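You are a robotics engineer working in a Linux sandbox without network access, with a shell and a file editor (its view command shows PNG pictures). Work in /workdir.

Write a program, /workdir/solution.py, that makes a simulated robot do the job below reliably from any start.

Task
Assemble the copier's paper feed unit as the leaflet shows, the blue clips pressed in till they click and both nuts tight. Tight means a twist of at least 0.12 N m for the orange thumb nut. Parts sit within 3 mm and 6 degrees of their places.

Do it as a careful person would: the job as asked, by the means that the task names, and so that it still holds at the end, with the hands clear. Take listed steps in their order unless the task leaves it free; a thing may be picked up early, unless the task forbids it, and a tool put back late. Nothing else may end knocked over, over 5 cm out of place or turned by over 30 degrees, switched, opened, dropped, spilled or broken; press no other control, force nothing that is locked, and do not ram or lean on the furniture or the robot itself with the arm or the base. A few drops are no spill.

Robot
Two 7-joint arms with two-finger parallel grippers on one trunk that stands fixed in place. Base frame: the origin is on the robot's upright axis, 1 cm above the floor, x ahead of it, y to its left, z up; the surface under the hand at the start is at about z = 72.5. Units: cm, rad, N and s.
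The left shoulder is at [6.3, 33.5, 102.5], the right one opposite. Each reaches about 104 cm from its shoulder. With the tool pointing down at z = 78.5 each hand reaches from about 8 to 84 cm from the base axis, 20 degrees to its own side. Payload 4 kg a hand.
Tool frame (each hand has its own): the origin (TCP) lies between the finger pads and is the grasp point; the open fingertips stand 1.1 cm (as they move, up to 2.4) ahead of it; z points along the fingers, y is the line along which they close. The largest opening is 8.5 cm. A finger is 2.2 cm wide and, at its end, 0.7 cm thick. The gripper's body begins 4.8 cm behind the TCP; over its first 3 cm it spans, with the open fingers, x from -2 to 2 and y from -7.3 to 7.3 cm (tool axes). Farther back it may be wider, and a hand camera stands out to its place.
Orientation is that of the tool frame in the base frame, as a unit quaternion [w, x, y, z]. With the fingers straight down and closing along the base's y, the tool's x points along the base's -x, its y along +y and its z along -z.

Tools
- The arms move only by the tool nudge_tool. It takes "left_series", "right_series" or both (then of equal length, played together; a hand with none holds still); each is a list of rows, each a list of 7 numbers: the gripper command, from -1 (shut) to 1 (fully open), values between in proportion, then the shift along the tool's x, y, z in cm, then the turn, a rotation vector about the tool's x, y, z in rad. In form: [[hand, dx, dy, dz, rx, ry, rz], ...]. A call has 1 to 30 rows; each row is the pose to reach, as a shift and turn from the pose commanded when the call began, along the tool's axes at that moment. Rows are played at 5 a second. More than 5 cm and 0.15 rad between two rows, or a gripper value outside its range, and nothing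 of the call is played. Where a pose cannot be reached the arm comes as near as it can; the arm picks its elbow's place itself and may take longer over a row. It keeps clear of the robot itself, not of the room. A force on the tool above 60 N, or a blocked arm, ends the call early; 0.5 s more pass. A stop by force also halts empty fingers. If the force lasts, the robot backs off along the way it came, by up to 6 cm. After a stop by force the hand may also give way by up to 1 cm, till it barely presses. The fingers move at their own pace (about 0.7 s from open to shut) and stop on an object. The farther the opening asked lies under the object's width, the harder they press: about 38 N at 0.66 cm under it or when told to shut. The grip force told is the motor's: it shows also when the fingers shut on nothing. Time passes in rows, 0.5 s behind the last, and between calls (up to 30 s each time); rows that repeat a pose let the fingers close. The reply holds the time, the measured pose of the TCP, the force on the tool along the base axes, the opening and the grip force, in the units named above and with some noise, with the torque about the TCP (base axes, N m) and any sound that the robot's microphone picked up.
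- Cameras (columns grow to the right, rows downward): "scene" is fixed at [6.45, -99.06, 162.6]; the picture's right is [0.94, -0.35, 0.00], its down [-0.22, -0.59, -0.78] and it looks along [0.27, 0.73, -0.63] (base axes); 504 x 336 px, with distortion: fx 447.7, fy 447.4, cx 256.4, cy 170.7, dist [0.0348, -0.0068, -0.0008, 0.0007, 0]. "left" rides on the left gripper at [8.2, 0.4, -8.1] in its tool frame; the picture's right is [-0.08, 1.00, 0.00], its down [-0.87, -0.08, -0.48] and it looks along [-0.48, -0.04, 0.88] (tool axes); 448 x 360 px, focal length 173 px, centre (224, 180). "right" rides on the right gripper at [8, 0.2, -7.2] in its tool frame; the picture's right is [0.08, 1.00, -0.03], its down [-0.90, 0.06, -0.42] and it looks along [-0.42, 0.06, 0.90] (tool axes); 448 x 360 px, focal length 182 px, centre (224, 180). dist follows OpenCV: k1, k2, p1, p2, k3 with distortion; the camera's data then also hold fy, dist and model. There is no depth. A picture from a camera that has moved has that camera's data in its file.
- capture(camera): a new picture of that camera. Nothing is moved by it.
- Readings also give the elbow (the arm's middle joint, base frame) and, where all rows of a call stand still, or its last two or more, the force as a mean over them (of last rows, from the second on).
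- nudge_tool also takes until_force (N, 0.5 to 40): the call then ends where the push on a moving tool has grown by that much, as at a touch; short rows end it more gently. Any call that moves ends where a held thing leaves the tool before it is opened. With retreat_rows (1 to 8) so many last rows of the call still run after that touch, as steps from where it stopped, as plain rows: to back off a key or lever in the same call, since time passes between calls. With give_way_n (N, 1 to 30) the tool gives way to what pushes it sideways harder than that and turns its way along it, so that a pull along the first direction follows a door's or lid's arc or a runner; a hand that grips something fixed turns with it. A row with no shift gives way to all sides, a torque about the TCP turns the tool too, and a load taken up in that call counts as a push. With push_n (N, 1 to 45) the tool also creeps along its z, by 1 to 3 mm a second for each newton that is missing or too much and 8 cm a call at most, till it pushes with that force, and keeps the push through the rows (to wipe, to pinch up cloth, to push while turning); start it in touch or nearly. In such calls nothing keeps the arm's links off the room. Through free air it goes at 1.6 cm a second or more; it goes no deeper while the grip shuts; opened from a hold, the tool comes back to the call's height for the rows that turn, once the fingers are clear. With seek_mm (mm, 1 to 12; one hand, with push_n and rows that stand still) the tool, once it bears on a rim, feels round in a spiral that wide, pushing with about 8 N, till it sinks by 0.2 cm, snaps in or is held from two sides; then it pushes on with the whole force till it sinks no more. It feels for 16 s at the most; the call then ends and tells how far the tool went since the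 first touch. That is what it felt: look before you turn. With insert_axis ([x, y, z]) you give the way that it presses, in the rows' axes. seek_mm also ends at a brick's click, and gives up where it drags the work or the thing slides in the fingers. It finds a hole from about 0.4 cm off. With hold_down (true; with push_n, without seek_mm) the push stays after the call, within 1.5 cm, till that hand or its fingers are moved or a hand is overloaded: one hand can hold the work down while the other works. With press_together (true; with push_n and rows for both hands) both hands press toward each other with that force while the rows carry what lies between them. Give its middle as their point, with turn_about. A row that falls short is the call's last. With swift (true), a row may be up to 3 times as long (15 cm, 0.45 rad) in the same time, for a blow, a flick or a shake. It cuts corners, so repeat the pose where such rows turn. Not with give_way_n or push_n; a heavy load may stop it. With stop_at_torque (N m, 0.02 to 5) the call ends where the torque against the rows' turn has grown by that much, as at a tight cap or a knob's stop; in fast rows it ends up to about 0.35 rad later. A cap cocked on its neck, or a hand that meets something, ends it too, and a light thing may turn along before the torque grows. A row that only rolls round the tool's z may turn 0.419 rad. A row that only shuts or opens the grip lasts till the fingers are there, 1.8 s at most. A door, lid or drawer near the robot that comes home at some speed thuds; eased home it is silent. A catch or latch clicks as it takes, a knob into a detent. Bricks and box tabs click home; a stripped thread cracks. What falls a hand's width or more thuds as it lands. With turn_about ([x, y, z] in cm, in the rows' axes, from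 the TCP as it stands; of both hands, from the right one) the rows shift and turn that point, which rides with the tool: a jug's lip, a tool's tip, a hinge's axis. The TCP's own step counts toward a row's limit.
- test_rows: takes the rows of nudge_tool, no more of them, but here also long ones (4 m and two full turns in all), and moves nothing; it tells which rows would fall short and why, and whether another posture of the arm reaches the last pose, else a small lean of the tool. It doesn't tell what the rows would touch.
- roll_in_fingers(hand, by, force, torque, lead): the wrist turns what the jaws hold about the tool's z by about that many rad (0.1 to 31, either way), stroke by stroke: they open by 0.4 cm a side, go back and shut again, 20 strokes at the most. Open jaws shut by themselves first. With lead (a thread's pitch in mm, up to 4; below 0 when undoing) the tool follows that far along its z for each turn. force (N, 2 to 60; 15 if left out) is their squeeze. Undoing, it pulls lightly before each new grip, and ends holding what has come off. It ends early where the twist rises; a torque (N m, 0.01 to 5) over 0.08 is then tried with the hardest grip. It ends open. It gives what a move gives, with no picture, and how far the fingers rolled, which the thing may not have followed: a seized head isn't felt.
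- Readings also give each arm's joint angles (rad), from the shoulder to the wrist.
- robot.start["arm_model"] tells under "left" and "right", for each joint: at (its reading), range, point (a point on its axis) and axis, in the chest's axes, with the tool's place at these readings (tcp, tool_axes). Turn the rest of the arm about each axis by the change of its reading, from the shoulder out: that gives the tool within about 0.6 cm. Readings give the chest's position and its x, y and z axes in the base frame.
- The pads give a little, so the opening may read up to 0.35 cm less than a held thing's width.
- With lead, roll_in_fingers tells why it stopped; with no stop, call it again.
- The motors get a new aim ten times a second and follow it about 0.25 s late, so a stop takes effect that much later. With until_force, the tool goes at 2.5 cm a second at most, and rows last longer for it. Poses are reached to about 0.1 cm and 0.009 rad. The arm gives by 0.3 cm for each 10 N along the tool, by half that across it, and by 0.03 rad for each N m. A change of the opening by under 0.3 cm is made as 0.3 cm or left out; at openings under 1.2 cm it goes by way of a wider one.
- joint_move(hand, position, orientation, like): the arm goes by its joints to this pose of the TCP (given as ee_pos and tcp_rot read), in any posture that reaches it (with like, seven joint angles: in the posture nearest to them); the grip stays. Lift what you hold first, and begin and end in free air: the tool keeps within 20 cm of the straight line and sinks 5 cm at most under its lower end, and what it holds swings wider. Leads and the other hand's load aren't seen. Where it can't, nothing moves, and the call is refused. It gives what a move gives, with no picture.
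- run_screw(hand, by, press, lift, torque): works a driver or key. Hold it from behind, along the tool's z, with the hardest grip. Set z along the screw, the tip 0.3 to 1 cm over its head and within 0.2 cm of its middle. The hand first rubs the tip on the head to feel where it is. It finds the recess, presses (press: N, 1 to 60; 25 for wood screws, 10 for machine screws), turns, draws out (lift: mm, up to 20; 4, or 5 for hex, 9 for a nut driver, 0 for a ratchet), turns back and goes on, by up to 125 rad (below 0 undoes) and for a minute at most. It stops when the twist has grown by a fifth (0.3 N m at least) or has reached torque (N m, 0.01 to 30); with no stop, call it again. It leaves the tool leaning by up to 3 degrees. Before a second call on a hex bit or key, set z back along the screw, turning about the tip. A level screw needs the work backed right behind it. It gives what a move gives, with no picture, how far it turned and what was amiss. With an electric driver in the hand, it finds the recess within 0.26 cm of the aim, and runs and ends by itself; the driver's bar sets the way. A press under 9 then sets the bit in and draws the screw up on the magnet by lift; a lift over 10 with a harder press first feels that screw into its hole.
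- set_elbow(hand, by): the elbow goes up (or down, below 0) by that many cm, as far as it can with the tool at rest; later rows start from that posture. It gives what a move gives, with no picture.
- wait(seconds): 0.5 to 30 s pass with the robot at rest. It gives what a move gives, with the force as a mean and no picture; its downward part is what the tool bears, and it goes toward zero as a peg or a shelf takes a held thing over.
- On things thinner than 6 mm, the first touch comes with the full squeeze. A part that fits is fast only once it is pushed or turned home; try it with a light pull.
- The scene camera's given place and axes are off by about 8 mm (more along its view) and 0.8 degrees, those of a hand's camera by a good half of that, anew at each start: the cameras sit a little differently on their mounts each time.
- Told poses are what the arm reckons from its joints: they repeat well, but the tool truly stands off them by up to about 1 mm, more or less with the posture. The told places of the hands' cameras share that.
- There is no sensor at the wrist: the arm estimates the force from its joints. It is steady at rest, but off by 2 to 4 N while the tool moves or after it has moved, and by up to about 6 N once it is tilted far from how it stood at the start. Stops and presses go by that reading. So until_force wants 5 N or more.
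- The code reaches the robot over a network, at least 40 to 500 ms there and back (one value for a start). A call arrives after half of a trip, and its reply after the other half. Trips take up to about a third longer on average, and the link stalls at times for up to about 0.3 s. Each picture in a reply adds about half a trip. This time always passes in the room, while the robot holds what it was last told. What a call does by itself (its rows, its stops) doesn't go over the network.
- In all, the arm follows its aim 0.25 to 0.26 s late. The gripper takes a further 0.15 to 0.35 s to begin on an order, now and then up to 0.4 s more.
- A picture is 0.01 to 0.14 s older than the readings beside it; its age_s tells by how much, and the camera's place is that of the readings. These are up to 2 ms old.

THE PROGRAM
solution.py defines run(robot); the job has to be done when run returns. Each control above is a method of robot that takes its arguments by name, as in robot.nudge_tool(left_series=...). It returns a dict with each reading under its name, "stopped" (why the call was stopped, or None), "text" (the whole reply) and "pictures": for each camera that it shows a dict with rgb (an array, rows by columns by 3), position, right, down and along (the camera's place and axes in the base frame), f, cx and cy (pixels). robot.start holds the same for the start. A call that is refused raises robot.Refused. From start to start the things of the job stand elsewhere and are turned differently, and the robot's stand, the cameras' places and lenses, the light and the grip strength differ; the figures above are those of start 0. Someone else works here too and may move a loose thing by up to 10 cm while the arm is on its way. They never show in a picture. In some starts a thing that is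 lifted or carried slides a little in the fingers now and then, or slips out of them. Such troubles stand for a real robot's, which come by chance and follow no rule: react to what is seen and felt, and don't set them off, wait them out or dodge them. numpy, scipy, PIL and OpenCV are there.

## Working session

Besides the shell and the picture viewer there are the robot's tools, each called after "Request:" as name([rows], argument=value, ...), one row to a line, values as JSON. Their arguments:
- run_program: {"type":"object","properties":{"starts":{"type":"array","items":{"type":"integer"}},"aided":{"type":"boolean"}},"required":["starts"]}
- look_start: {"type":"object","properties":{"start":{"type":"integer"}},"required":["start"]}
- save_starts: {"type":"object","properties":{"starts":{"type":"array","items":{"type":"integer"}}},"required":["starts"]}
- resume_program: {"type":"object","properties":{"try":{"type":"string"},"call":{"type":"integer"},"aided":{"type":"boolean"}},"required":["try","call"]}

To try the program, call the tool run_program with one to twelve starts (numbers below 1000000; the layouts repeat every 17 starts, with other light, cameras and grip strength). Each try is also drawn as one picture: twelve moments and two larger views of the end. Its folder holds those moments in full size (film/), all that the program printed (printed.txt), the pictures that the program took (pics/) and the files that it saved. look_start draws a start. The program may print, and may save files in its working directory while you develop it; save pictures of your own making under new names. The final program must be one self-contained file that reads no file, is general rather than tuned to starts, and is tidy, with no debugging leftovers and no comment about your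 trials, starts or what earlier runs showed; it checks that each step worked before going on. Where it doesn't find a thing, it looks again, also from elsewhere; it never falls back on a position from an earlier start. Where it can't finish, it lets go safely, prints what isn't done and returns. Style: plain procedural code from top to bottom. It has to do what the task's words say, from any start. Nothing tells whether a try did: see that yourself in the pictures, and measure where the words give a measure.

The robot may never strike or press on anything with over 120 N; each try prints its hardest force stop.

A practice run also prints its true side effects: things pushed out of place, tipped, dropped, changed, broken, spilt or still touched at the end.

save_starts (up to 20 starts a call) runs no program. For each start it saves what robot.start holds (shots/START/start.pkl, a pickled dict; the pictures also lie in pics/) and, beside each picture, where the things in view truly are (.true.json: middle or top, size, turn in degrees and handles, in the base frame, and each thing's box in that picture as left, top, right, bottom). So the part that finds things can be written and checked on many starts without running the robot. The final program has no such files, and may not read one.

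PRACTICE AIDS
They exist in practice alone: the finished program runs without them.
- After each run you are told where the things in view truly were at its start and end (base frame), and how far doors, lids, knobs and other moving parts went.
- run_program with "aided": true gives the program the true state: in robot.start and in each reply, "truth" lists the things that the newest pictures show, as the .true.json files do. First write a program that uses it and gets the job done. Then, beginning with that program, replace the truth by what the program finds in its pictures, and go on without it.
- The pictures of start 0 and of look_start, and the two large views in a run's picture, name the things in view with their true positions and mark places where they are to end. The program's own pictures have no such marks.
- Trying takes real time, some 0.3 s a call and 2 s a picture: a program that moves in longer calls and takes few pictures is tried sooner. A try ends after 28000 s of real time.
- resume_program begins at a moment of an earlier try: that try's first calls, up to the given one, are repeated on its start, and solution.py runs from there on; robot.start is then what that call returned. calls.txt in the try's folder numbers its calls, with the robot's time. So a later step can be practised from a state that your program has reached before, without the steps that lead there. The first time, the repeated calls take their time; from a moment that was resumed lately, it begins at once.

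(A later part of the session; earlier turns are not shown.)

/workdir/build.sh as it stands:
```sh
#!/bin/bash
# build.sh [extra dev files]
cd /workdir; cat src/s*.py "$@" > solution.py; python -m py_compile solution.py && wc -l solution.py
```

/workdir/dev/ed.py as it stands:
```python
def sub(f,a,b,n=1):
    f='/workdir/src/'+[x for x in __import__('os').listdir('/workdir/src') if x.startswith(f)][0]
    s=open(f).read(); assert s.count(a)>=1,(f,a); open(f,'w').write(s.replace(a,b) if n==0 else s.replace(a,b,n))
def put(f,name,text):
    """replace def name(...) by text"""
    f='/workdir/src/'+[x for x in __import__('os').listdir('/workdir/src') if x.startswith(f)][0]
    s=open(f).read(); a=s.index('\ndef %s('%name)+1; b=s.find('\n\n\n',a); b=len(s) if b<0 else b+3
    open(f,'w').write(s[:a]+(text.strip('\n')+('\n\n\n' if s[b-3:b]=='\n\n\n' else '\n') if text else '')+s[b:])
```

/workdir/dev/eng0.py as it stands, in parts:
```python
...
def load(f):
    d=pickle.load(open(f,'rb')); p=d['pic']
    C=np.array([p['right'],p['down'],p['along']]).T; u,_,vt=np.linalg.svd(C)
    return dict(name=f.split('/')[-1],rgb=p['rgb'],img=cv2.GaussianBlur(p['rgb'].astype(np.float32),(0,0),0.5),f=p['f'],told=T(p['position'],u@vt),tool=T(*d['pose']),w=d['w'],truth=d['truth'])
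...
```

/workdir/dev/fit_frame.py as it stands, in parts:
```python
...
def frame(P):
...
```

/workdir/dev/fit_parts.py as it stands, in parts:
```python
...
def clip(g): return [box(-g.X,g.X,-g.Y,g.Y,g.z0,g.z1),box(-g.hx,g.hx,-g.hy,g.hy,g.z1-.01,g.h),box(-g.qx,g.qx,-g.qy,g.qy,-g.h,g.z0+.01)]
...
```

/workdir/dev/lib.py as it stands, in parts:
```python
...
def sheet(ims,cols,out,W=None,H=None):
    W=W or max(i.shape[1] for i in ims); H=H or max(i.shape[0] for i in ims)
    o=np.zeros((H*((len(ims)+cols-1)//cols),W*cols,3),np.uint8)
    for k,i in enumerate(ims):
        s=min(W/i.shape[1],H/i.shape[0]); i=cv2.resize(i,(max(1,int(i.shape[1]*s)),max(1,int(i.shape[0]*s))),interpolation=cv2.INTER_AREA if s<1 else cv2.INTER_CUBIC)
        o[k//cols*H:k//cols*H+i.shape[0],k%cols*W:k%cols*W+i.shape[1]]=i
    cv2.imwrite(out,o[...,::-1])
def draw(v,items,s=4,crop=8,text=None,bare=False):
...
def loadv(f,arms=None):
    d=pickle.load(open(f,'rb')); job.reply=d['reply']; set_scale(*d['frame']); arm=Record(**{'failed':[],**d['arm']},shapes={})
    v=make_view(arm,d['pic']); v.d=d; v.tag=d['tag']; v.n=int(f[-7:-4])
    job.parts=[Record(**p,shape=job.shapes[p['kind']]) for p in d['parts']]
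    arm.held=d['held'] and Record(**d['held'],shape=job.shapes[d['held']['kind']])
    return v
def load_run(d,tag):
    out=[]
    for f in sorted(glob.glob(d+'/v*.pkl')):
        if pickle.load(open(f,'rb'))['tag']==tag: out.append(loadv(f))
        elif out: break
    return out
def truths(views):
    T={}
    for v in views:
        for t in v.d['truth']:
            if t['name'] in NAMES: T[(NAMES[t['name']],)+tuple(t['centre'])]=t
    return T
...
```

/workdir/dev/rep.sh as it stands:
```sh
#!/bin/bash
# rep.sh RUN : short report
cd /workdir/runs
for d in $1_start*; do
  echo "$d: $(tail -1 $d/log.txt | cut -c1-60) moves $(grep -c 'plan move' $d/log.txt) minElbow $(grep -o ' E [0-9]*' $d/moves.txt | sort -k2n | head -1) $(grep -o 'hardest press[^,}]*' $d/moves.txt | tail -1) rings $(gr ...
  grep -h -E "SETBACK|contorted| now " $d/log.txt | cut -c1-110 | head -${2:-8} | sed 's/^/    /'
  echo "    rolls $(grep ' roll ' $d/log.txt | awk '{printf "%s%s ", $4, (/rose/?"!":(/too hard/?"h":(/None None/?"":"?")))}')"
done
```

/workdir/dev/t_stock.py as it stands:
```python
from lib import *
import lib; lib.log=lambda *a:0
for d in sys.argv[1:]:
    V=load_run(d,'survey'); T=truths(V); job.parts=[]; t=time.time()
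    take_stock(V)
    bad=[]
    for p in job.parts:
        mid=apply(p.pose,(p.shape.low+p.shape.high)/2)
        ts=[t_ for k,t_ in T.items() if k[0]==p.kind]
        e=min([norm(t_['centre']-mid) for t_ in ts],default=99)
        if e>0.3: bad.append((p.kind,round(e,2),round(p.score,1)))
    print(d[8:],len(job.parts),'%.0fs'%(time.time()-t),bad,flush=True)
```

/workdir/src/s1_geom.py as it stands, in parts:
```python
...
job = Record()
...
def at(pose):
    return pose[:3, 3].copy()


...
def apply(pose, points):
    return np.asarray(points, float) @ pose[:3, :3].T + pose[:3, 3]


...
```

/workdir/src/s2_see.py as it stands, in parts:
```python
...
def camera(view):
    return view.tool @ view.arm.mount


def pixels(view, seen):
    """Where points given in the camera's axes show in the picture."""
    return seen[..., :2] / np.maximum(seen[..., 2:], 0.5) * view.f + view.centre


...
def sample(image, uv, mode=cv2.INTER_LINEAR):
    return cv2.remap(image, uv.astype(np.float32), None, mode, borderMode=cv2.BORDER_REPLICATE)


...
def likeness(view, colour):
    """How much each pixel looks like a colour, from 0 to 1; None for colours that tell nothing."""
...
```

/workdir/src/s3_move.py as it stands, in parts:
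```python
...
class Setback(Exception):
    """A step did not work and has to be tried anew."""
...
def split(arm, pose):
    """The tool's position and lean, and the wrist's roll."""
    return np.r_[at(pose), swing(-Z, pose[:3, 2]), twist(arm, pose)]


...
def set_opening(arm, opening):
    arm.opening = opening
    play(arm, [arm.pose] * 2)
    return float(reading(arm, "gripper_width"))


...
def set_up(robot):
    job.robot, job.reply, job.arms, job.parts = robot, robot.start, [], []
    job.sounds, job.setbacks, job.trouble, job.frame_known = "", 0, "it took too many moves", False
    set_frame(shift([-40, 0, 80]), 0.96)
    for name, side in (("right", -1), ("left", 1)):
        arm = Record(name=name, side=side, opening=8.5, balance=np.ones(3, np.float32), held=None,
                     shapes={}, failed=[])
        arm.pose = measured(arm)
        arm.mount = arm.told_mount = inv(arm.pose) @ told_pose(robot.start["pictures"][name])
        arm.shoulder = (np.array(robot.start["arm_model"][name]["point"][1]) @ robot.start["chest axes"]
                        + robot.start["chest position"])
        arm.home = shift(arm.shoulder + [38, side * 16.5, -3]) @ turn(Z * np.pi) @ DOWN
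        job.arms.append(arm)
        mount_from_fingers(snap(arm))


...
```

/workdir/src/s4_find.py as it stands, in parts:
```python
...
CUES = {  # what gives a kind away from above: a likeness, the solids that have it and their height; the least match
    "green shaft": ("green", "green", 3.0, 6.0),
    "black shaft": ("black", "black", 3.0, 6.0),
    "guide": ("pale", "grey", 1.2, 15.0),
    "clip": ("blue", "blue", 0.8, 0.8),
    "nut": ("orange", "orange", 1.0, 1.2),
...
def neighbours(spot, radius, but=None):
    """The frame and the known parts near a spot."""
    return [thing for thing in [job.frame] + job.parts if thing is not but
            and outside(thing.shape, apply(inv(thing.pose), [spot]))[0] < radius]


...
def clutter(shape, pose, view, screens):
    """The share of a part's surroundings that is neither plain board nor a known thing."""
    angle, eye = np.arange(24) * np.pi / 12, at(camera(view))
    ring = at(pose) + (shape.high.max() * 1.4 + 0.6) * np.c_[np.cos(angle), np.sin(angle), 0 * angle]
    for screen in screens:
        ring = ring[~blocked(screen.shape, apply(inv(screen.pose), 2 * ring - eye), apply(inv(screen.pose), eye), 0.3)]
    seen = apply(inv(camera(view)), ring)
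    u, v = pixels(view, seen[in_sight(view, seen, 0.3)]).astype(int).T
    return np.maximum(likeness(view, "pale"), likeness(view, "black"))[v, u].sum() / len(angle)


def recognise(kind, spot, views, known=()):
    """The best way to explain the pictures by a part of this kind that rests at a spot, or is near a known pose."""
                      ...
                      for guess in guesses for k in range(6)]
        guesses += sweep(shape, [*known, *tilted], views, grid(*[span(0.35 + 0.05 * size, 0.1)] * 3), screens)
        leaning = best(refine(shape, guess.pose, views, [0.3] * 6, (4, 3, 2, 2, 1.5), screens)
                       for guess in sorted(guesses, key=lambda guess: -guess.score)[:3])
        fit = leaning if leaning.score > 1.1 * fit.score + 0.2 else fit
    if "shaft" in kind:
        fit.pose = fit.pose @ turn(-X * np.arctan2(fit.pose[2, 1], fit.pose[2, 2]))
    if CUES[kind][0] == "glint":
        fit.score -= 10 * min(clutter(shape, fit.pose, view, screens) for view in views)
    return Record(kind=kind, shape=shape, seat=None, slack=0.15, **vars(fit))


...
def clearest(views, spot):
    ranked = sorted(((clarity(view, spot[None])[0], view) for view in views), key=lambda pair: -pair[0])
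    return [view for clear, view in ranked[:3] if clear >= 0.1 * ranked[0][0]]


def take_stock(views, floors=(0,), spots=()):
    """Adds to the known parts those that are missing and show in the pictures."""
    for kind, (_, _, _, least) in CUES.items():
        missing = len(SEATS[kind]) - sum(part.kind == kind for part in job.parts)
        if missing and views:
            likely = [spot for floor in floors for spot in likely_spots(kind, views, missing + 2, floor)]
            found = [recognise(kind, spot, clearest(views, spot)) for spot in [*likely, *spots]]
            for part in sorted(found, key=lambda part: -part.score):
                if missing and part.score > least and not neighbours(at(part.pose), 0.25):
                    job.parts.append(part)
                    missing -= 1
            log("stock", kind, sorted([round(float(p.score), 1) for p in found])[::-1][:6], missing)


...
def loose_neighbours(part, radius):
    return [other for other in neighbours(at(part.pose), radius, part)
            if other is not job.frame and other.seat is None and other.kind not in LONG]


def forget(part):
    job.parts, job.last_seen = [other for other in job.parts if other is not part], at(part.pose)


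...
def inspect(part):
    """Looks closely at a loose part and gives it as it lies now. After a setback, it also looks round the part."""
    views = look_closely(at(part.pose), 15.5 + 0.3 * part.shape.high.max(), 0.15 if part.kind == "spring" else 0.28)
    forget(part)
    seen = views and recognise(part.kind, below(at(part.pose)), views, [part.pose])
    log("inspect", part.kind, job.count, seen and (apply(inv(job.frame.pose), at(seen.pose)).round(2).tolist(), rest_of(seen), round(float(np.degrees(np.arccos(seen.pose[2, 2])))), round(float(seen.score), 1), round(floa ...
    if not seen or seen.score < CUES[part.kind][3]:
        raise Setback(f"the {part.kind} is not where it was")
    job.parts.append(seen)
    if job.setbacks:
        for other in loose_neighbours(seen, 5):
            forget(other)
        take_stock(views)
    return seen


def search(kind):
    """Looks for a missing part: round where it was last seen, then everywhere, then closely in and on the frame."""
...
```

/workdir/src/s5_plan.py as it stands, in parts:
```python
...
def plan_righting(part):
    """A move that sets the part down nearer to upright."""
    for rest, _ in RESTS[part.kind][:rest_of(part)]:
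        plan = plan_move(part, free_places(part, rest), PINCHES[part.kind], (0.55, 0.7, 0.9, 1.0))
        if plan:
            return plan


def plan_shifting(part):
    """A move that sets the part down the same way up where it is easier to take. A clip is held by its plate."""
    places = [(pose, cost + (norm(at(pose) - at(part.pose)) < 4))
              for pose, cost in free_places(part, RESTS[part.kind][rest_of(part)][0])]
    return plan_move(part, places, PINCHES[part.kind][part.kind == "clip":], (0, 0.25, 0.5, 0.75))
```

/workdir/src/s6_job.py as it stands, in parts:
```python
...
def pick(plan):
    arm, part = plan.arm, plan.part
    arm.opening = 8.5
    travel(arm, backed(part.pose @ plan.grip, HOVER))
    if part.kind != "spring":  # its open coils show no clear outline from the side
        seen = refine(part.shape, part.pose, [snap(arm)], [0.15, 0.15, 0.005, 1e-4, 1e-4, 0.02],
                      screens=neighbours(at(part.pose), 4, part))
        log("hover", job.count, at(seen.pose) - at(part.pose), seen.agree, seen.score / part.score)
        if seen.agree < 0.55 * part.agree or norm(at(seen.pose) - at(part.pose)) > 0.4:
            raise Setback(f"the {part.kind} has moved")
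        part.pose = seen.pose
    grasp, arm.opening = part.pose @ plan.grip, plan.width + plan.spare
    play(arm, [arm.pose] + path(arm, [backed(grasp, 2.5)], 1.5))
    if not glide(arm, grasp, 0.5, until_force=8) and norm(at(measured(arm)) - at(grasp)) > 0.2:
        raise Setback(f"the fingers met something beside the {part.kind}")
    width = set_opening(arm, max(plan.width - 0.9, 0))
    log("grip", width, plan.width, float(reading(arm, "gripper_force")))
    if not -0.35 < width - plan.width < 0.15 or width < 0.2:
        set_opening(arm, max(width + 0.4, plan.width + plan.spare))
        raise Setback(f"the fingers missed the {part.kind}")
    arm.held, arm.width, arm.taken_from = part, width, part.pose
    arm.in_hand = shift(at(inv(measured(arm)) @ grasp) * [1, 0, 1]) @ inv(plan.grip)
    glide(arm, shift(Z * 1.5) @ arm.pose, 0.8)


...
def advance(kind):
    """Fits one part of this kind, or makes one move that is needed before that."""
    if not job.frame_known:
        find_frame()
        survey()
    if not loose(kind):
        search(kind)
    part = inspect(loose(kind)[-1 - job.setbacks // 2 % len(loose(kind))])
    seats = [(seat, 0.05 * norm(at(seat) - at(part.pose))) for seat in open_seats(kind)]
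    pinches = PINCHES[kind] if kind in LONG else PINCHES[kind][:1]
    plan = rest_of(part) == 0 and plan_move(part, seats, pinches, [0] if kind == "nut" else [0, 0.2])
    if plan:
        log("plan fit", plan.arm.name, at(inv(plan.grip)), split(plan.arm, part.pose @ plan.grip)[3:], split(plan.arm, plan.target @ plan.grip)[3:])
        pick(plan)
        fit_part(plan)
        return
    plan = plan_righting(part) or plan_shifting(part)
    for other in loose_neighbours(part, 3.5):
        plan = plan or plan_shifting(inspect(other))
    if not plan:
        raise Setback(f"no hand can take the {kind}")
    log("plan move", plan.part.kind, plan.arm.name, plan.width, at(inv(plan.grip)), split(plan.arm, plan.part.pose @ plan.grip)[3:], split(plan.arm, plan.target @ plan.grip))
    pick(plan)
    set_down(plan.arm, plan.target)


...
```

```bash
cd /workdir/dev; cat > t_s3.py <<'EOF'
from lib import *
V=load_run('../runs/015_start6','survey'); T=truths(V); job.parts=[]
spot=apply(job.frame.pose,[0.7,-20.35,0])
vs=clearest(V,spot)
f=recognise('bearing',spot,vs)
print(f.score,f.agree,at(f.pose),[clutter(f.shape,f.pose,v,[]) for v in vs])
sheet([draw(v,[(f.shape,f.pose)],4,60) for v in vs]+[draw(vs[0],[],1,0)],2,'/workdir/tmp/a.png',450,360)
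EOF
python t_s3.py
```

```text
2.5733442 0.6795735129068463 [ 35.36  -10.647  74.685] [np.float32(0.30286095), np.float32(0.25332463), np.float32(0.24725093)]
```

View /workdir/tmp/a.png

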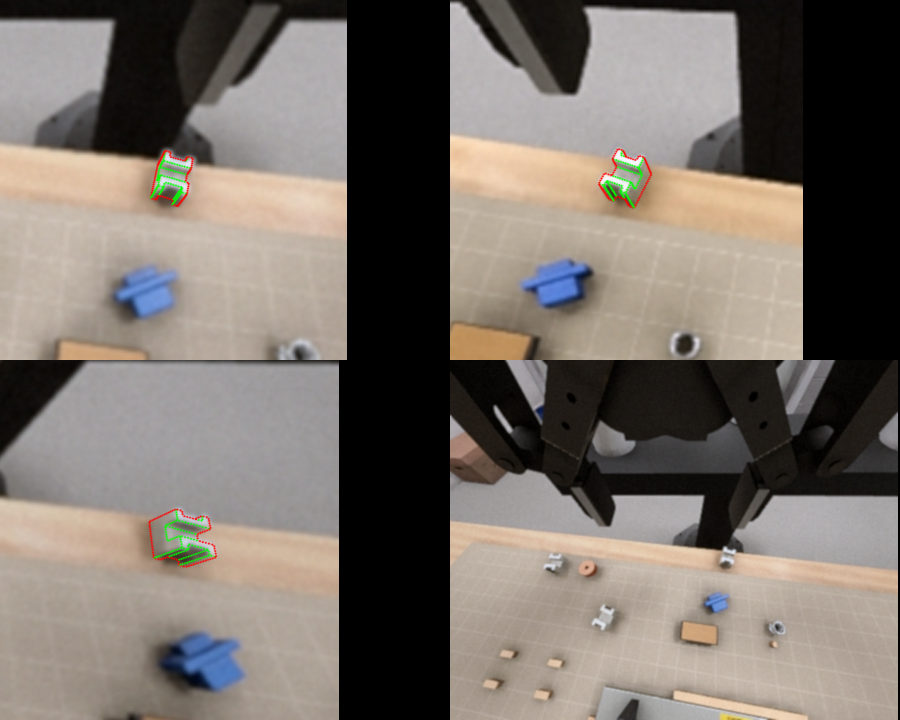

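```bash
cd /workdir/dev; cat > t_s4.py <<'EOF'
from lib import *
import lib; lib.log=lambda *a:0
out=[]
rec=lib.recognise
for d in sys.argv[2:]:
    V=load_run(d,'survey'); T=truths(V); job.parts=[]
    if not V: continue
    def spy(kind,spot,views,known=()):
        f=rec(kind,spot,views,known)
        if kind in('bearing','spring'):
            cl=[clutter(f.shape,f.pose,v,neighbours(spot,4)) for v in views]
            e=min([norm(t['centre']-at(f.pose)) for k,t in T.items() if k[0]==kind],default=99)
            o=min([norm(t['centre']-at(f.pose)) for k,t in T.items()],default=99)
            out.append((kind,d[8:],e<0.8,float(f.score+10*min(cl)),float(min(cl)),float(f.agree),apply(inv(job.frame.pose),at(f.pose)).round(1).tolist(),round(o,1)))
        return f
    lib.recognise=spy
    lib.take_stock(V)
pickle.dump(out,open(sys.argv[1],'wb'))
EOF
(python t_s4.py ../tmp/c1.pkl ../runs/015_start* ../runs/013_start{17,22,25} ../runs/016_start* & python t_s4.py ../tmp/c2.pkl ../runs/014_start* ../runs/012_start16 ../runs/013_start{0,2,13}; wait)
python - <<'EOF'
import pickle
o=pickle.load(open('../tmp/c1.pkl','rb'))+pickle.load(open('../tmp/c2.pkl','rb'))
for kind,thr in(('bearing',2.3),('spring',0.7)):
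    print(kind,'true:',sorted((round(r[3],1),round(r[4],2),round(r[5],2)) for r in o if r[0]==kind and r[2])[:14], 'max clutter',sorted(round(r[4],2) for r in o if r[0]==kind and r[2])[-5:])
    for r in sorted([r for r in o if r[0]==kind and not r[2] and r[3]>thr],key=lambda r:-r[3]): print('  false',r[1],'%.1f %.2f %.2f'%r[3:6],r[6:])
EOF
```

```text
bearing true: [(4.1, 0.0, 0.49), (4.2, 0.0, 0.52), (4.3, 0.0, 0.7), (4.4, 0.0, 0.69), (4.5, 0.0, 0.74), (4.5, 0.0, 0.76), (4.6, 0.0, 0.54), (4.6, 0.0, 0.56), (4.6, 0.0, 0.59), (4.6, 0.0, 0.73), (4.6, 0.0, 0.76), (4.8, 0.0, 0.52), (5.1, 0.25, 0.69), (5.2, 0.0, 0.56)] max clutter [0.0, 0.01, 0.07, 0.13, 0.25]
  false 015_start999009 5.0 0.18 0.63 ([-33.3, -16.6, 0.4], np.float64(2.8))
  false 014_start1 3.3 0.54 0.42 ([-20.7, -22.2, 0.9], np.float64(10.5))
  false 015_start1 3.3 0.64 0.42 ([-20.7, -21.6, 2.1], np.float64(10.4))
  false 015_start1001 3.2 0.55 0.47 ([-7.4, -22.0, 0.8], np.float64(5.3))
  false 013_start13 3.2 0.33 0.48 ([18.0, 17.7, 1.0], np.float64(11.7))
  false 015_start3 3.1 0.00 0.45 ([36.6, 2.6, 0.1], np.float64(1.1))
  false 014_start13 3.1 0.39 0.52 ([18.0, 17.7, 1.1], np.float64(11.7))
  false 014_start5 2.8 0.37 0.49 ([20.4, 18.6, 1.4], np.float64(11.3))
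  false 016_start8 2.8 0.38 0.48 ([15.4, 18.4, 0.9], np.float64(10.3))
spring true: [(1.5, 0.0, 0.61), (1.9, 0.0, 0.49), (1.9, 0.0, 0.53), (2.2, 0.0, 0.53), (2.2, 0.0, 0.68), (2.4, 0.0, 0.64), (2.4, 0.0, 0.67), (2.5, 0.0, 0.63), (2.5, 0.0, 0.63), (2.5, 0.0, 0.68), (2.5, 0.0, 0.7), (2.6, 0.0, 0.69), (2.7, 0.0, 0.64), (2.7, 0.0, 0.67)] max clutter [0.0, 0.0, 0.0, 0.0, 0.0]
  false 015_start999009 2.3 0.00 0.45 ([-29.3, -16.4, 0.1], np.float64(1.8))
  false 014_start13 2.2 0.49 0.62 ([12.3, 17.9, 0.9], np.float64(10.9))
  false 015_start6 2.2 0.17 0.42 ([1.1, -20.3, 0.3], np.float64(0.4))
  false 014_start13 2.0 0.23 0.51 ([20.2, 16.6, 1.1], np.float64(9.6))
  false 015_start6 1.9 0.26 0.47 ([0.9, -20.5, 0.1], np.float64(0.3))
  false 013_start2 1.9 0.07 0.46 ([37.7, 9.0, 0.0], np.float64(11.1))
  false 013_start2 1.7 0.10 0.52 ([37.6, 9.3, 0.4], np.float64(10.9))
  false 013_start0 1.4 0.00 0.54 ([23.3, -3.6, 1.3], np.float64(10.8))
  false 013_start13 1.3 0.37 0.49 ([20.1, 17.8, 1.4], np.float64(10.5))
  false 013_start0 1.3 0.00 0.53 ([23.3, -5.8, 1.3], np.float64(8.8))
  false 014_start0 1.0 0.00 0.53 ([23.3, -3.6, 1.2], np.float64(10.8))
  false 013_start25 0.9 0.33 0.38 ([17.4, 17.1, 0.5], np.float64(11.0))
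```

```bash
cd /workdir/dev; cat > e_.py <<'EOF'
from ed import *
sub('s4','''    return np.maximum(likeness(view, "pale"), likeness(view, "black"))[v, u].sum() / len(angle)
''','''    share = np.maximum(likeness(view, "pale"), likeness(view, "black"))[v, u].sum() / len(angle)
    return share * (1 if (inv(job.frame.pose) @ pose)[1, 3] > -18 else 0.3)  # the floor shows past the near edge
''')
sub('s4','''        fit.score -= 10 * min(clutter(shape, fit.pose, view, screens) for view in views)
''','''        fit.score -= 10 * min(clutter(shape, fit.pose, view, screens) for view in views)
    fit.score *= 0.7 ** sum(kind == other and norm(at(fit.pose) - where) < 1.2 for other, where in job.not_found)
''')
sub('s4','''    if not seen or seen.score < CUES[part.kind][3]:
''','''    if not seen or not credible(seen):
        job.not_found.append((part.kind, at(part.pose)))
''')
sub('s4','''def take_stock(views''','''def credible(part):
    return part.score > CUES[part.kind][3] * 0.9 ** max(job.setbacks - 1, 0)


def take_stock(views''')
sub('s4','''    for kind, (_, _, _, least) in CUES.items():''','''    for kind in CUES:''')
sub('s4','''if missing and part.score > least and''','''if missing and credible(part) and''')
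sub('s6','''        set_opening(arm, max(width + 0.4, plan.width + plan.spare))
''','''        set_opening(arm, max(width + 0.4, plan.width + plan.spare))
        job.not_found.append((part.kind, at(part.pose)))
''')
sub('s6','''        raise Setback(f"the fingers met something beside''','''        job.not_found.append((part.kind, at(part.pose)))
        raise Setback(f"the fingers met something beside''')
sub('s3','''    job.robot, job.reply, job.arms, job.parts = robot, robot.start, [], []''','''    job.robot, job.reply, job.arms, job.parts, job.not_found = robot, robot.start, [], [], []''')
EOF
python e_.py; echo "job.not_found=[]; job.setbacks=0" >> lib.py; python t_stock.py ../runs/015_start6; cd ..; grep -h " inspect " runs/015*/log.txt runs/014*/log.txt | python -c "
import sys,re,collections
d=collections.defaultdict(list)
for l in sys.stdin:
    m=re.search(r'inspect (\D+) \d+ \(\[.*?\], \d+, \d+, ([-\d.]+), ([\d.]+)',l)
    if m: d[m[1]].append(float(m[2]))
for k,v in d.items(): print(k,len(v),sorted(v)[:8],sorted(v)[len(v)//2])
"
```

```text
015_start6 15 29s []
spring 12 [1.7, 1.9, 2.3, 2.4, 2.5, 2.6, 2.8, 2.8] 2.8
pad 14 [7.5, 7.8, 7.8, 8.0, 9.3, 9.4, 9.5, 10.0] 10.0
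bearing 59 [-1.6, -1.3, 3.7, 4.4, 4.8, 5.1, 5.4, 5.4] 6.5
green shaft 17 [9.8, 9.8, 10.3, 10.4, 10.5, 10.6, 10.8, 11.6] 11.6
black shaft 15 [8.0, 9.1, 9.2, 9.7, 10.9, 11.0, 11.0, 11.1] 11.1
clip 166 [-4.2, -3.5, -2.9, 0.9, 1.2, 1.4, 1.5, 1.6] 3.4
guide 13 [6.5, 28.6, 29.9, 31.7, 34.6, 35.4, 35.8, 38.2] 35.8
nut 24 [1.8, 1.9, 2.0, 2.3, 2.4, 2.6, 2.6, 2.7] 3.0
```

```bash
cd /workdir/dev; cat > e_.py <<'EOF'
from ed import *
sub('s4','''    fit.score *= 0.7 ** sum(kind == other and norm(at(fit.pose) - where) < 1.2 for other, where in job.not_found)
''','')
put('s4','credible','''
def least_score(kind):
    return CUES[kind][3] * 0.9 ** max(job.setbacks - 1, 0)


def promise(part):
    """A part's score, less for each time that one was sought there in vain."""
    return part.score * 0.7 ** sum(other.kind == part.kind and norm(at(other.pose) - at(part.pose)) < 1.2
                                   for other in job.in_vain)
''')
sub('s4','''            for part in sorted(found, key=lambda part: -part.score):
                if missing and credible(part) and not''','''            for part in sorted(found, key=promise, reverse=True):
                if missing and promise(part) > least_score(kind) and not''')
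sub('s4','''    if not seen or not credible(seen):
        job.not_found.append((part.kind, at(part.pose)))
''','''    if not seen or seen.score < least_score(part.kind):
        job.in_vain.append(part)
''')
sub('s6','''        job.not_found.append((part.kind, at(part.pose)))
        raise Setback(f"the fingers met something beside''','''        raise Setback(f"the fingers met something beside''')
sub('s6','''        job.not_found.append((part.kind, at(part.pose)))
''','''        job.in_vain.append(part)
        forget(part)
''')
sub('s3','job.not_found','job.in_vain')
EOF
python e_.py; sed -i 's/job.not_found/job.in_vain/' lib.py; grep -n "not_found\|credible" ../src/*; python t_stock.py ../runs/015_start6
```

```text
015_start6 15 27s []
```

```bash
cd /workdir/dev; cat > e_.py <<'EOF'
from ed import *
sub('s6','''    plan = plan_righting(part) or plan_shifting(part)
    for other in loose_neighbours(part, 3.5):
        plan = plan or plan_shifting(inspect(other))
''','''    plan, others = plan_righting(part) or plan_shifting(part), loose_neighbours(part, 3.5)
    if not plan and others:
        plan = plan_shifting(inspect(others[job.setbacks % len(others)]))
''')
EOF
python e_.py; cd ..; ./build.sh dev/dbg.py; df -h /workdir | tail -1; du -sh runs
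```

```text
1603 solution.py
/dev/vda        252G  4.9G   77G   6% /
3.5G	runs
```

Request:
run_program(starts=[9,10,11,12,14,16], aided=true)

```text
start 9: the program ran to its end; ended at 1452 s after 676 calls; force stops 0; side effects: none; picture: runs/017_start9/film.png
truly, at the start (base frame, cm): pad spring middle [34.1, 6.9, 73.7], turned -100.0 degrees; cork separation pad middle [34.6, -7.9, 74.1], turned -93.0 degrees; white bearing middle [28.8, -1.5, 74.0], turned -157.0 degrees; white bearing middle [32.0, 12.4, 74.0], turned 129.0 degrees; white bearing middle [44.0, -42.0, 74.0], turned -35.0 degrees; white bearing middle [58.1, -12.0, 74.0], turned 169.0 degrees; green pick roller shaft middle [55.4, 19.2, 75.7], turned 87.0 degrees; black transport roller shaft middle [52.4, -30.7, 75.7], turned -93.0 degrees; paper guide middle [48.2, 18.9, 74.5], turned 98.0 degrees; blue bearing clip middle [30.8, -16.9, 73.8], turned -176.0 degrees; blue bearing clip middle [30.6, 20.8, 73.8], turned 65.0 degrees; blue bearing clip middle [28.7, 2.7, 73.8], turned -119.0 degrees; blue bearing clip middle [26.4, -14.8, 73.3], turned 178.0 degrees; orange thumb nut middle [56.6, -0.1, 73.8], turned -8.0 degrees; orange thumb nut middle [46.4, -21.4, 73.8], turned -14.0 degrees; feed unit frame middle [45.1, -4.8, 76.2], turned -93.0 degrees
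truly, at the end (base frame, cm): white bearing middle [43.5, 4.2, 76.2], turned 86.0 degrees; white bearing middle [46.8, -13.8, 76.2], turned 86.0 degrees; green pick roller shaft middle [42.9, -5.0, 76.7], turned -94.0 degrees; black transport roller shaft middle [47.4, -5.4, 76.7], turned -94.0 degrees; paper guide middle [45.1, -4.8, 78.7], turned 86.0 degrees; blue bearing clip middle [42.3, -13.5, 78.0], turned 86.0 degrees; blue bearing clip middle [43.5, 4.2, 78.0], turned 86.0 degrees; blue bearing clip middle [47.9, 3.9, 78.0], turned 86.0 degrees; blue bearing clip middle [46.7, -13.8, 78.0], turned 86.0 degrees; orange thumb nut middle [45.5, 1.5, 79.2], turned -70.0 degrees; orange thumb nut middle [44.7, -11.1, 79.2], turned -62.0 degrees
The feed unit is assembled.

start 10: the program ran to its end; ended at 1220 s after 662 calls; force stops 0; side effects: none; picture: runs/017_start10/film.png
truly, at the start (base frame, cm): pad spring middle [50.1, 8.5, 75.1], turned 94.0 degrees; cork separation pad middle [49.2, -4.2, 75.6], turned -84.0 degrees; white bearing middle [41.7, 20.9, 75.4], turned -127.0 degrees; white bearing middle [41.2, 13.3, 75.4], turned 167.0 degrees; white bearing middle [72.9, -11.6, 75.4], turned 109.0 degrees; white bearing middle [46.5, -19.5, 75.4], turned 129.0 degrees; green pick roller shaft middle [65.9, 26.9, 77.2], turned -84.0 degrees; black transport roller shaft middle [71.0, -24.5, 77.2], turned -84.0 degrees; paper guide middle [58.0, 23.0, 76.0], turned 112.0 degrees; blue bearing clip middle [44.8, 1.6, 75.2], turned 48.0 degrees; blue bearing clip middle [42.8, 9.6, 75.2], turned 135.0 degrees; blue bearing clip middle [73.7, -0.8, 75.2], turned 75.0 degrees; blue bearing clip middle [43.3, -27.9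, 74.7], turned -174.0 degrees; orange thumb nut middle [67.8, -11.3, 75.2], turned 34.0 degrees; orange thumb nut middle [68.9, 6.6, 75.2], turned -93.0 degrees; feed unit frame middle [59.3, 0.7, 77.7], turned -84.0 degrees
truly, at the end (base frame, cm): white bearing middle [56.2, 9.6, 77.7], turned 96.0 degrees; green pick roller shaft middle [57.2, 0.0, 78.2], turned -84.0 degrees; black transport roller shaft middle [61.7, 0.5, 78.2], turned -85.0 degrees; paper guide middle [59.4, 0.7, 80.3], turned 96.0 degrees; blue bearing clip middle [62.5, -8.2, 79.6], turned -84.0 degrees; blue bearing clip middle [60.8, 10.0, 79.6], turned -85.0 degrees; blue bearing clip middle [56.2, 9.6, 79.6], turned -85.0 degrees; blue bearing clip middle [57.9, -8.7, 79.6], turned 95.0 degrees; orange thumb nut middle [60.0, -5.8, 80.8], turned 3.0 degrees; orange thumb nut middle [58.7, 7.2, 80.8], turned -127.0 degrees
The feed unit is assembled.

start 11: the program ran to its end; ended at 1455 s after 632 calls; force stops 0; side effects: none; picture: runs/017_start11/film.png
truly, at the start (base frame, cm): pad spring middle [38.5, 3.4, 74.4], turned -156.0 degrees; cork separation pad middle [38.7, -7.3, 74.9], turned -90.0 degrees; white bearing middle [32.2, -6.9, 74.7], turned -172.0 degrees; white bearing middle [37.2, 25.4, 74.7], turned 42.0 degrees; white bearing middle [58.7, -11.4, 74.7], turned -95.0 degrees; white bearing middle [62.0, -16.9, 74.7], turned -68.0 degrees; green pick roller shaft middle [58.6, 21.8, 76.5], turned -90.0 degrees; black transport roller shaft middle [58.2, -29.9, 76.5], turned -90.0 degrees; paper guide middle [50.3, 21.8, 75.1], turned -116.0 degrees; blue bearing clip middle [36.9, -13.1, 74.5], turned 25.0 degrees; blue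 bearing clip middle [34.3, 1.8, 74.5], turned -106.0 degrees; blue bearing clip middle [57.9, -2.0, 74.5], turned 28.0 degrees; blue bearing clip middle [31.7, -28.1, 74.5], turned 138.0 degrees; orange thumb nut middle [36.2, -19.5, 74.6], turned 87.0 degrees; orange thumb nut middle [49.1, -24.8, 74.6], turned 92.0 degrees; feed unit frame middle [49.3, -3.5, 77.1], turned -90.0 degrees
truly, at the end (base frame, cm): white bearing middle [47.1, 5.6, 77.0], turned 90.0 degrees; green pick roller shaft middle [47.0, -3.9, 77.5], turned -90.0 degrees; black transport roller shaft middle [51.5, -4.0, 77.5], turned -90.0 degrees; paper guide middle [49.4, -3.5, 79.6], turned -90.0 degrees; blue bearing clip middle [47.0, 5.7, 78.9], turned 89.0 degrees; blue bearing clip middle [46.9, -12.6, 78.9], turned -91.0 degrees; blue bearing clip middle [51.5, -12.7, 78.9], turned -90.0 degrees; blue bearing clip middle [51.7, 5.6, 78.9], turned -90.0 degrees; orange thumb nut middle [49.3, 3.0, 80.2], turned 19.0 degrees; orange thumb nut middle [49.2, -10.1, 80.2], turned 32.0 degrees
The feed unit is assembled.

start 12: the program ran to its end; ended at 1492 s after 617 calls; force stops 0; side effects: none; picture: runs/017_start12/film.png
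truly, at the start (base frame, cm): pad spring middle [42.0, -0.9, 74.8], turned 180.0 degrees; cork separation pad middle [43.2, -4.9, 75.2], turned -93.0 degrees; white bearing middle [38.0, 12.8, 75.1], turned 171.0 degrees; white bearing middle [44.0, 12.2, 75.1], turned 172.0 degrees; white bearing middle [35.7, -31.1, 75.1], turned -15.0 degrees; white bearing middle [63.9, -4.1, 75.1], turned 105.0 degrees; green pick roller shaft middle [64.1, 23.4, 76.9], turned -93.0 degrees; black transport roller shaft middle [61.8, -28.2, 76.9], turned -93.0 degrees; paper guide middle [56.9, 21.9, 75.6], turned -93.0 degrees; blue bearing clip middle [39.9, 16.7, 74.9], turned -7.0 degrees; blue bearing clip middle [42.0, 26.4, 74.9], turned -172.0 degrees; blue bearing clip middle [34.6, -14.7, 74.3], turned -2.0 degrees; blue bearing clip middle [38.2, -20.8, 74.9], turned 127.0 degrees; orange thumb nut middle [39.7, -12.4, 74.9], turned -141.0 degrees; orange thumb nut middle [66.3, -9.1, 74.9], turned 155.0 degrees; feed unit frame middle [53.9, -1.6, 77.4], turned -93.0 degrees
truly, at the end (base frame, cm): green pick roller shaft middle [51.6, -1.8, 77.8], turned -92.0 degrees; black transport roller shaft middle [56.2, -2.1, 77.8], turned -93.0 degrees; paper guide middle [53.9, -1.6, 80.0], turned -93.0 degrees; blue bearing clip middle [51.2, -10.5, 79.2], turned -93.0 degrees; blue bearing clip middle [55.8, -10.7, 79.2], turned 87.0 degrees; orange thumb nut middle [53.6, -8.0, 80.5], turned 71.0 degrees; orange thumb nut middle [54.2, 5.0, 80.5], turned 12.0 degrees
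The feed unit is assembled.

start 14: the program ran to its end; ended at 1280 s after 695 calls; force stops 0; side effects: none; picture: runs/017_start14/film.png
truly, at the start (base frame, cm): pad spring middle [36.7, 17.6, 75.2], turned 119.0 degrees; cork separation pad middle [36.0, 3.6, 75.7], turned -87.0 degrees; white bearing middle [56.6, 16.2, 75.5], turned 89.0 degrees; white bearing middle [59.5, 18.6, 75.5], turned 84.0 degrees; white bearing middle [30.9, -6.1, 75.5], turned -64.0 degrees; white bearing middle [31.3, 5.2, 75.5], turned 60.0 degrees; green pick roller shaft middle [54.6, 34.5, 77.3], turned -87.0 degrees; black transport roller shaft middle [57.2, -18.2, 77.3], turned -87.0 degrees; paper guide middle [47.3, 32.3, 76.1], turned -87.0 degrees; blue bearing clip middle [27.8, 32.2, 75.3], turned 84.0 degrees; blue bearing clip middle [26.8, 15.7, 74.8], turned -156.0 degrees; blue bearing clip middle [55.8, 4.6, 75.3], turned 34.0 degrees; blue bearing clip middle [30.9, -2.5, 75.3], turned 130.0 degrees; orange thumb nut middle [30.4, -13.3, 75.3], turned -67.0 degrees; orange thumb nut middle [45.4, -9.5, 75.3], turned -32.0 degrees; feed unit frame middle [46.6, 8.1, 77.9], turned -87.0 degrees
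truly, at the end (base frame, cm): cork separation pad middle [44.3, 8.0, 76.6], turned -87.0 degrees; white bearing middle [43.9, 17.4, 77.8], turned 93.0 degrees; green pick roller shaft middle [44.3, 7.6, 78.3], turned -88.0 degrees; black transport roller shaft middle [49.0, 7.8, 78.3], turned -87.0 degrees; paper guide middle [46.6, 8.1, 80.5], turned -88.0 degrees; blue bearing clip middle [44.7, -1.3, 79.7], turned 92.0 degrees; blue bearing clip middle [43.8, 17.4, 79.7], turned 92.0 degrees; blue bearing clip middle [48.5, 17.6, 79.7], turned 92.0 degrees; blue bearing clip middle [49.4, -1.1, 79.7], turned 93.0 degrees; orange thumb nut middle [46.9, 1.4, 81.0], turned 88.0 degrees; orange thumb nut middle [46.3, 14.8, 81.0], turned 51.0 degrees
The feed unit is assembled.

start 16: the program ran to its end; ended at 1534 s after 697 calls; force stops 0; side effects: none; picture: runs/017_start16/film.png
truly, at the start (base frame, cm): pad spring middle [32.8, 5.9, 73.8], turned -116.0 degrees; cork separation pad middle [33.2, -4.9, 74.3], turned -94.0 degrees; white bearing middle [33.4, 27.1, 74.1], turned 71.0 degrees; white bearing middle [37.0, 15.8, 74.1], turned -125.0 degrees; white bearing middle [26.9, -0.6, 74.1], turned 58.0 degrees; white bearing middle [34.6, -14.3, 74.1], turned -164.0 degrees; green pick roller shaft middle [55.2, 23.3, 75.9], turned -94.0 degrees; black transport roller shaft middle [51.5, -29.0, 75.9], turned -94.0 degrees; paper guide middle [48.8, 21.6, 74.7], turned -103.0 degrees; blue bearing clip middle [59.4, 21.1, 73.9], turned -152.0 degrees; blue bearing clip middle [27.8, 6.7, 73.9], turned -108.0 degrees; blue bearing clip middle [55.0, 2.8, 73.9], turned -107.0 degrees; blue bearing clip middle [27.2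, -22.0, 73.9], turned 152.0 degrees; orange thumb nut middle [40.4, -21.0, 73.9], turned -140.0 degrees; orange thumb nut middle [25.5, -29.3, 73.9], turned 90.0 degrees; feed unit frame middle [44.2, -1.8, 76.5], turned -94.0 degrees
truly, at the end (base frame, cm): cork separation pad middle [41.7, -1.6, 75.2], turned -94.0 degrees; white bearing middle [47.0, 7.4, 76.4], turned -94.0 degrees; white bearing middle [42.4, 7.7, 76.4], turned 86.0 degrees; white bearing middle [41.2, -10.8, 76.4], turned 86.0 degrees; green pick roller shaft middle [41.7, -2.0, 76.9], turned -94.0 degrees; black transport roller shaft middle [46.4, -2.3, 76.9], turned -94.0 degrees; paper guide middle [44.1, -1.7, 79.1], turned -94.0 degrees; blue bearing clip middle [41.2, -10.8, 78.3], turned -94.0 degrees; blue bearing clip middle [47.1, 7.4, 78.3], turned 86.0 degrees; blue bearing clip middle [45.8, -11.2, 78.3], turned 86.0 degrees; blue bearing clip middle [42.4, 7.7, 78.3], turned -94.0 degrees; orange thumb nut middle [43.7, -8.4, 79.6], turned 78.0 degrees; orange thumb nut middle [44.6, 4.9, 79.6], turned -40.0 degrees
The feed unit is assembled.
```

```bash
cd /workdir; cp -r src tmp/src_017; dev/rep.sh 017; for d in runs/017*; do echo $d $(grep -E " == | rim " $d/log.txt | awk '/==/{k=$4} /rim/{printf "%s:%s ", k, $4}'); done
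```

```text
017_start10: 1220 c662 END [] moves 8 minElbow  E 97  rings 5 slid 0
    rolls 14.31 30.02 32.32! 32.34! 14.31 30.02 31.87! 31.89! 
017_start11: 1455 c632 END [] moves 7 minElbow  E 102  rings 0 slid 0
    rolls 14.66 27.23 39.79 45.2! 45.22! 14.14 26.7 39.27 45.12! 45.13! 
017_start12: 1492 c617 END [] moves 6 minElbow  E 106  rings 4 slid 2
    rolls 14.49 30.19 45.9 46.46! 46.5! 13.96 29.67 45.38 46.02! 46.22! 
017_start14: 1280 c695 END [] moves 7 minElbow  E 104  rings 11 slid 0
    466 c374 SETBACK the clip is not where it was
    1017 c642 SETBACK the nut slipped
    rolls 14.31 30.02 41.02! 41.21! 14.66 30.37 41.16! 41.17! 
017_start16: 1534 c697 END [] moves 9 minElbow  E 102  rings 13 slid 0
    rolls 14.49 27.05 39.95! 39.97! 14.66 27.23 39.13! 39.15! 
017_start9: 1452 c676 END [] moves 7 minElbow  E 90  rings 5 slid 0
    836 c558 SETBACK the guide slipped
    rolls 14.66 27.23 42.94 44.59! 44.61! 14.66 27.23 39.79 44.5! 44.52! 
runs/017_start10 pad:-0.08 clip:0.05 clip:0.03 clip:-0.1 clip:0.11 nut:0.14 nut:-0.13
runs/017_start11 pad:-0.1 clip:0.16 clip:0.02 clip:0.13 clip:0.12 nut:0.06 nut:-0.02
runs/017_start12 pad:0.02 clip:0.24 clip:0.2 clip:0.04 clip:0.04 nut:0.13 nut:0.01
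runs/017_start14 pad:-0.05 clip:-0.07 clip:0.09 clip:0.08 clip:0.09 nut:0.21 nut:0.04
runs/017_start16 pad:-0.04 clip:0.12 clip:0.1 clip:0.06 clip:0.07 nut:0.06 nut:-0.06
runs/017_start9 pad:-0.06 clip:0.18 clip:0.06 clip:-0.04 clip:0.15 nut:0.05 nut:-0.01
```

View /workdir/runs/017_start16/film.png

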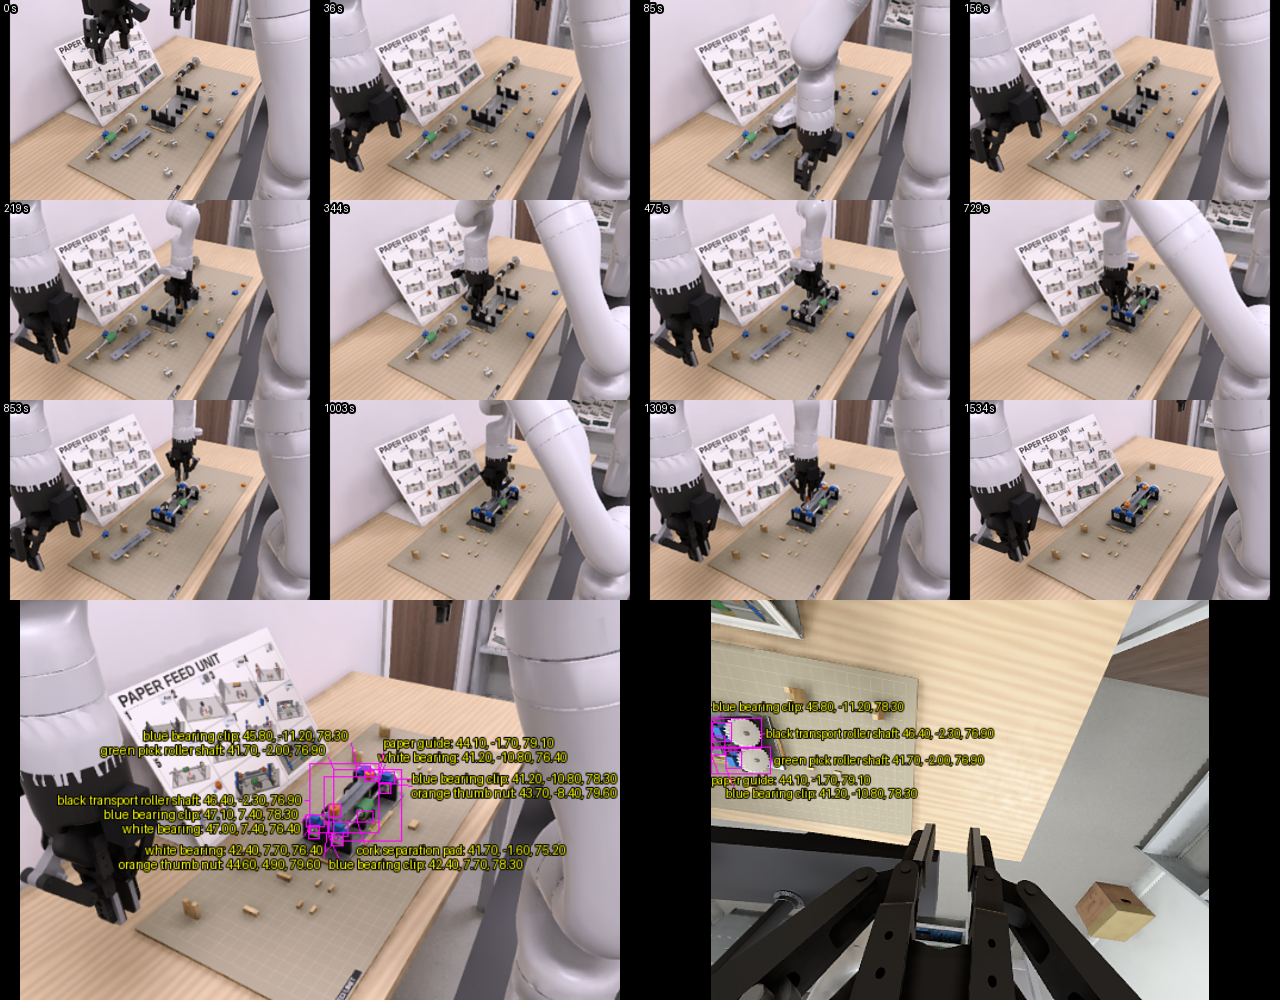

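```bash
cd /workdir/dev; cat > t_mem.py <<'EOF'
from lib import *
import lib,resource; lib.log=lambda *a:0
m=lambda: resource.getrusage(resource.RUSAGE_SELF).ru_maxrss//1024
print(m()); V=load_run('../runs/017_start9','survey'); job.parts=[]; print(m()); take_stock(V); print(m())
EOF
python t_mem.py &
cat > t_leaf.py <<'EOF'
from lib import *
runs={}
for d in sorted(glob.glob('../runs/01[3457]_*')): runs[int(d.split('start')[1])%17]=d
ims=[]
for L in sorted(runs):
    d=runs[L]; bestv=None
    u,w=np.meshgrid(np.linspace(-28,28,400),np.linspace(1.02,-0.02,270))
    P=np.stack([u,18+20.5*w,-1+30*w],-1).reshape(-1,3)
    tot=0;W=1e-30
    V=[loadv(f) for f in sorted(glob.glob(d+'/v*.pkl'))[3:34]]
    for v in V:
        seen=apply(inv(camera(v))@job.frame.pose,P*job.scale); uv=pixels(v,seen)
        ok=((abs(uv[:,0]-224)<222)&(uv[:,1]>1)&(uv[:,1]<215)&(seen[:,2]>2))
        sc=ok.mean()
        if bestv is None or sc>bestv[0]: bestv=(sc,v,uv)
    im=np.clip(sample(bestv[1].image,bestv[2].reshape(270,400,2),cv2.INTER_CUBIC),0,255).astype(np.uint8)
    cv2.putText(im,str(L),(360,20),0,.7,(255,0,0),2); ims.append(im)
print(sorted(runs)); sheet(ims,4,'/workdir/tmp/a.png')
EOF
python t_leaf.py; wait
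```

```text
[0, 1, 2, 3, 4, 5, 6, 7, 8, 9, 10, 11, 12, 13, 14, 15, 16]
79
126
485
```

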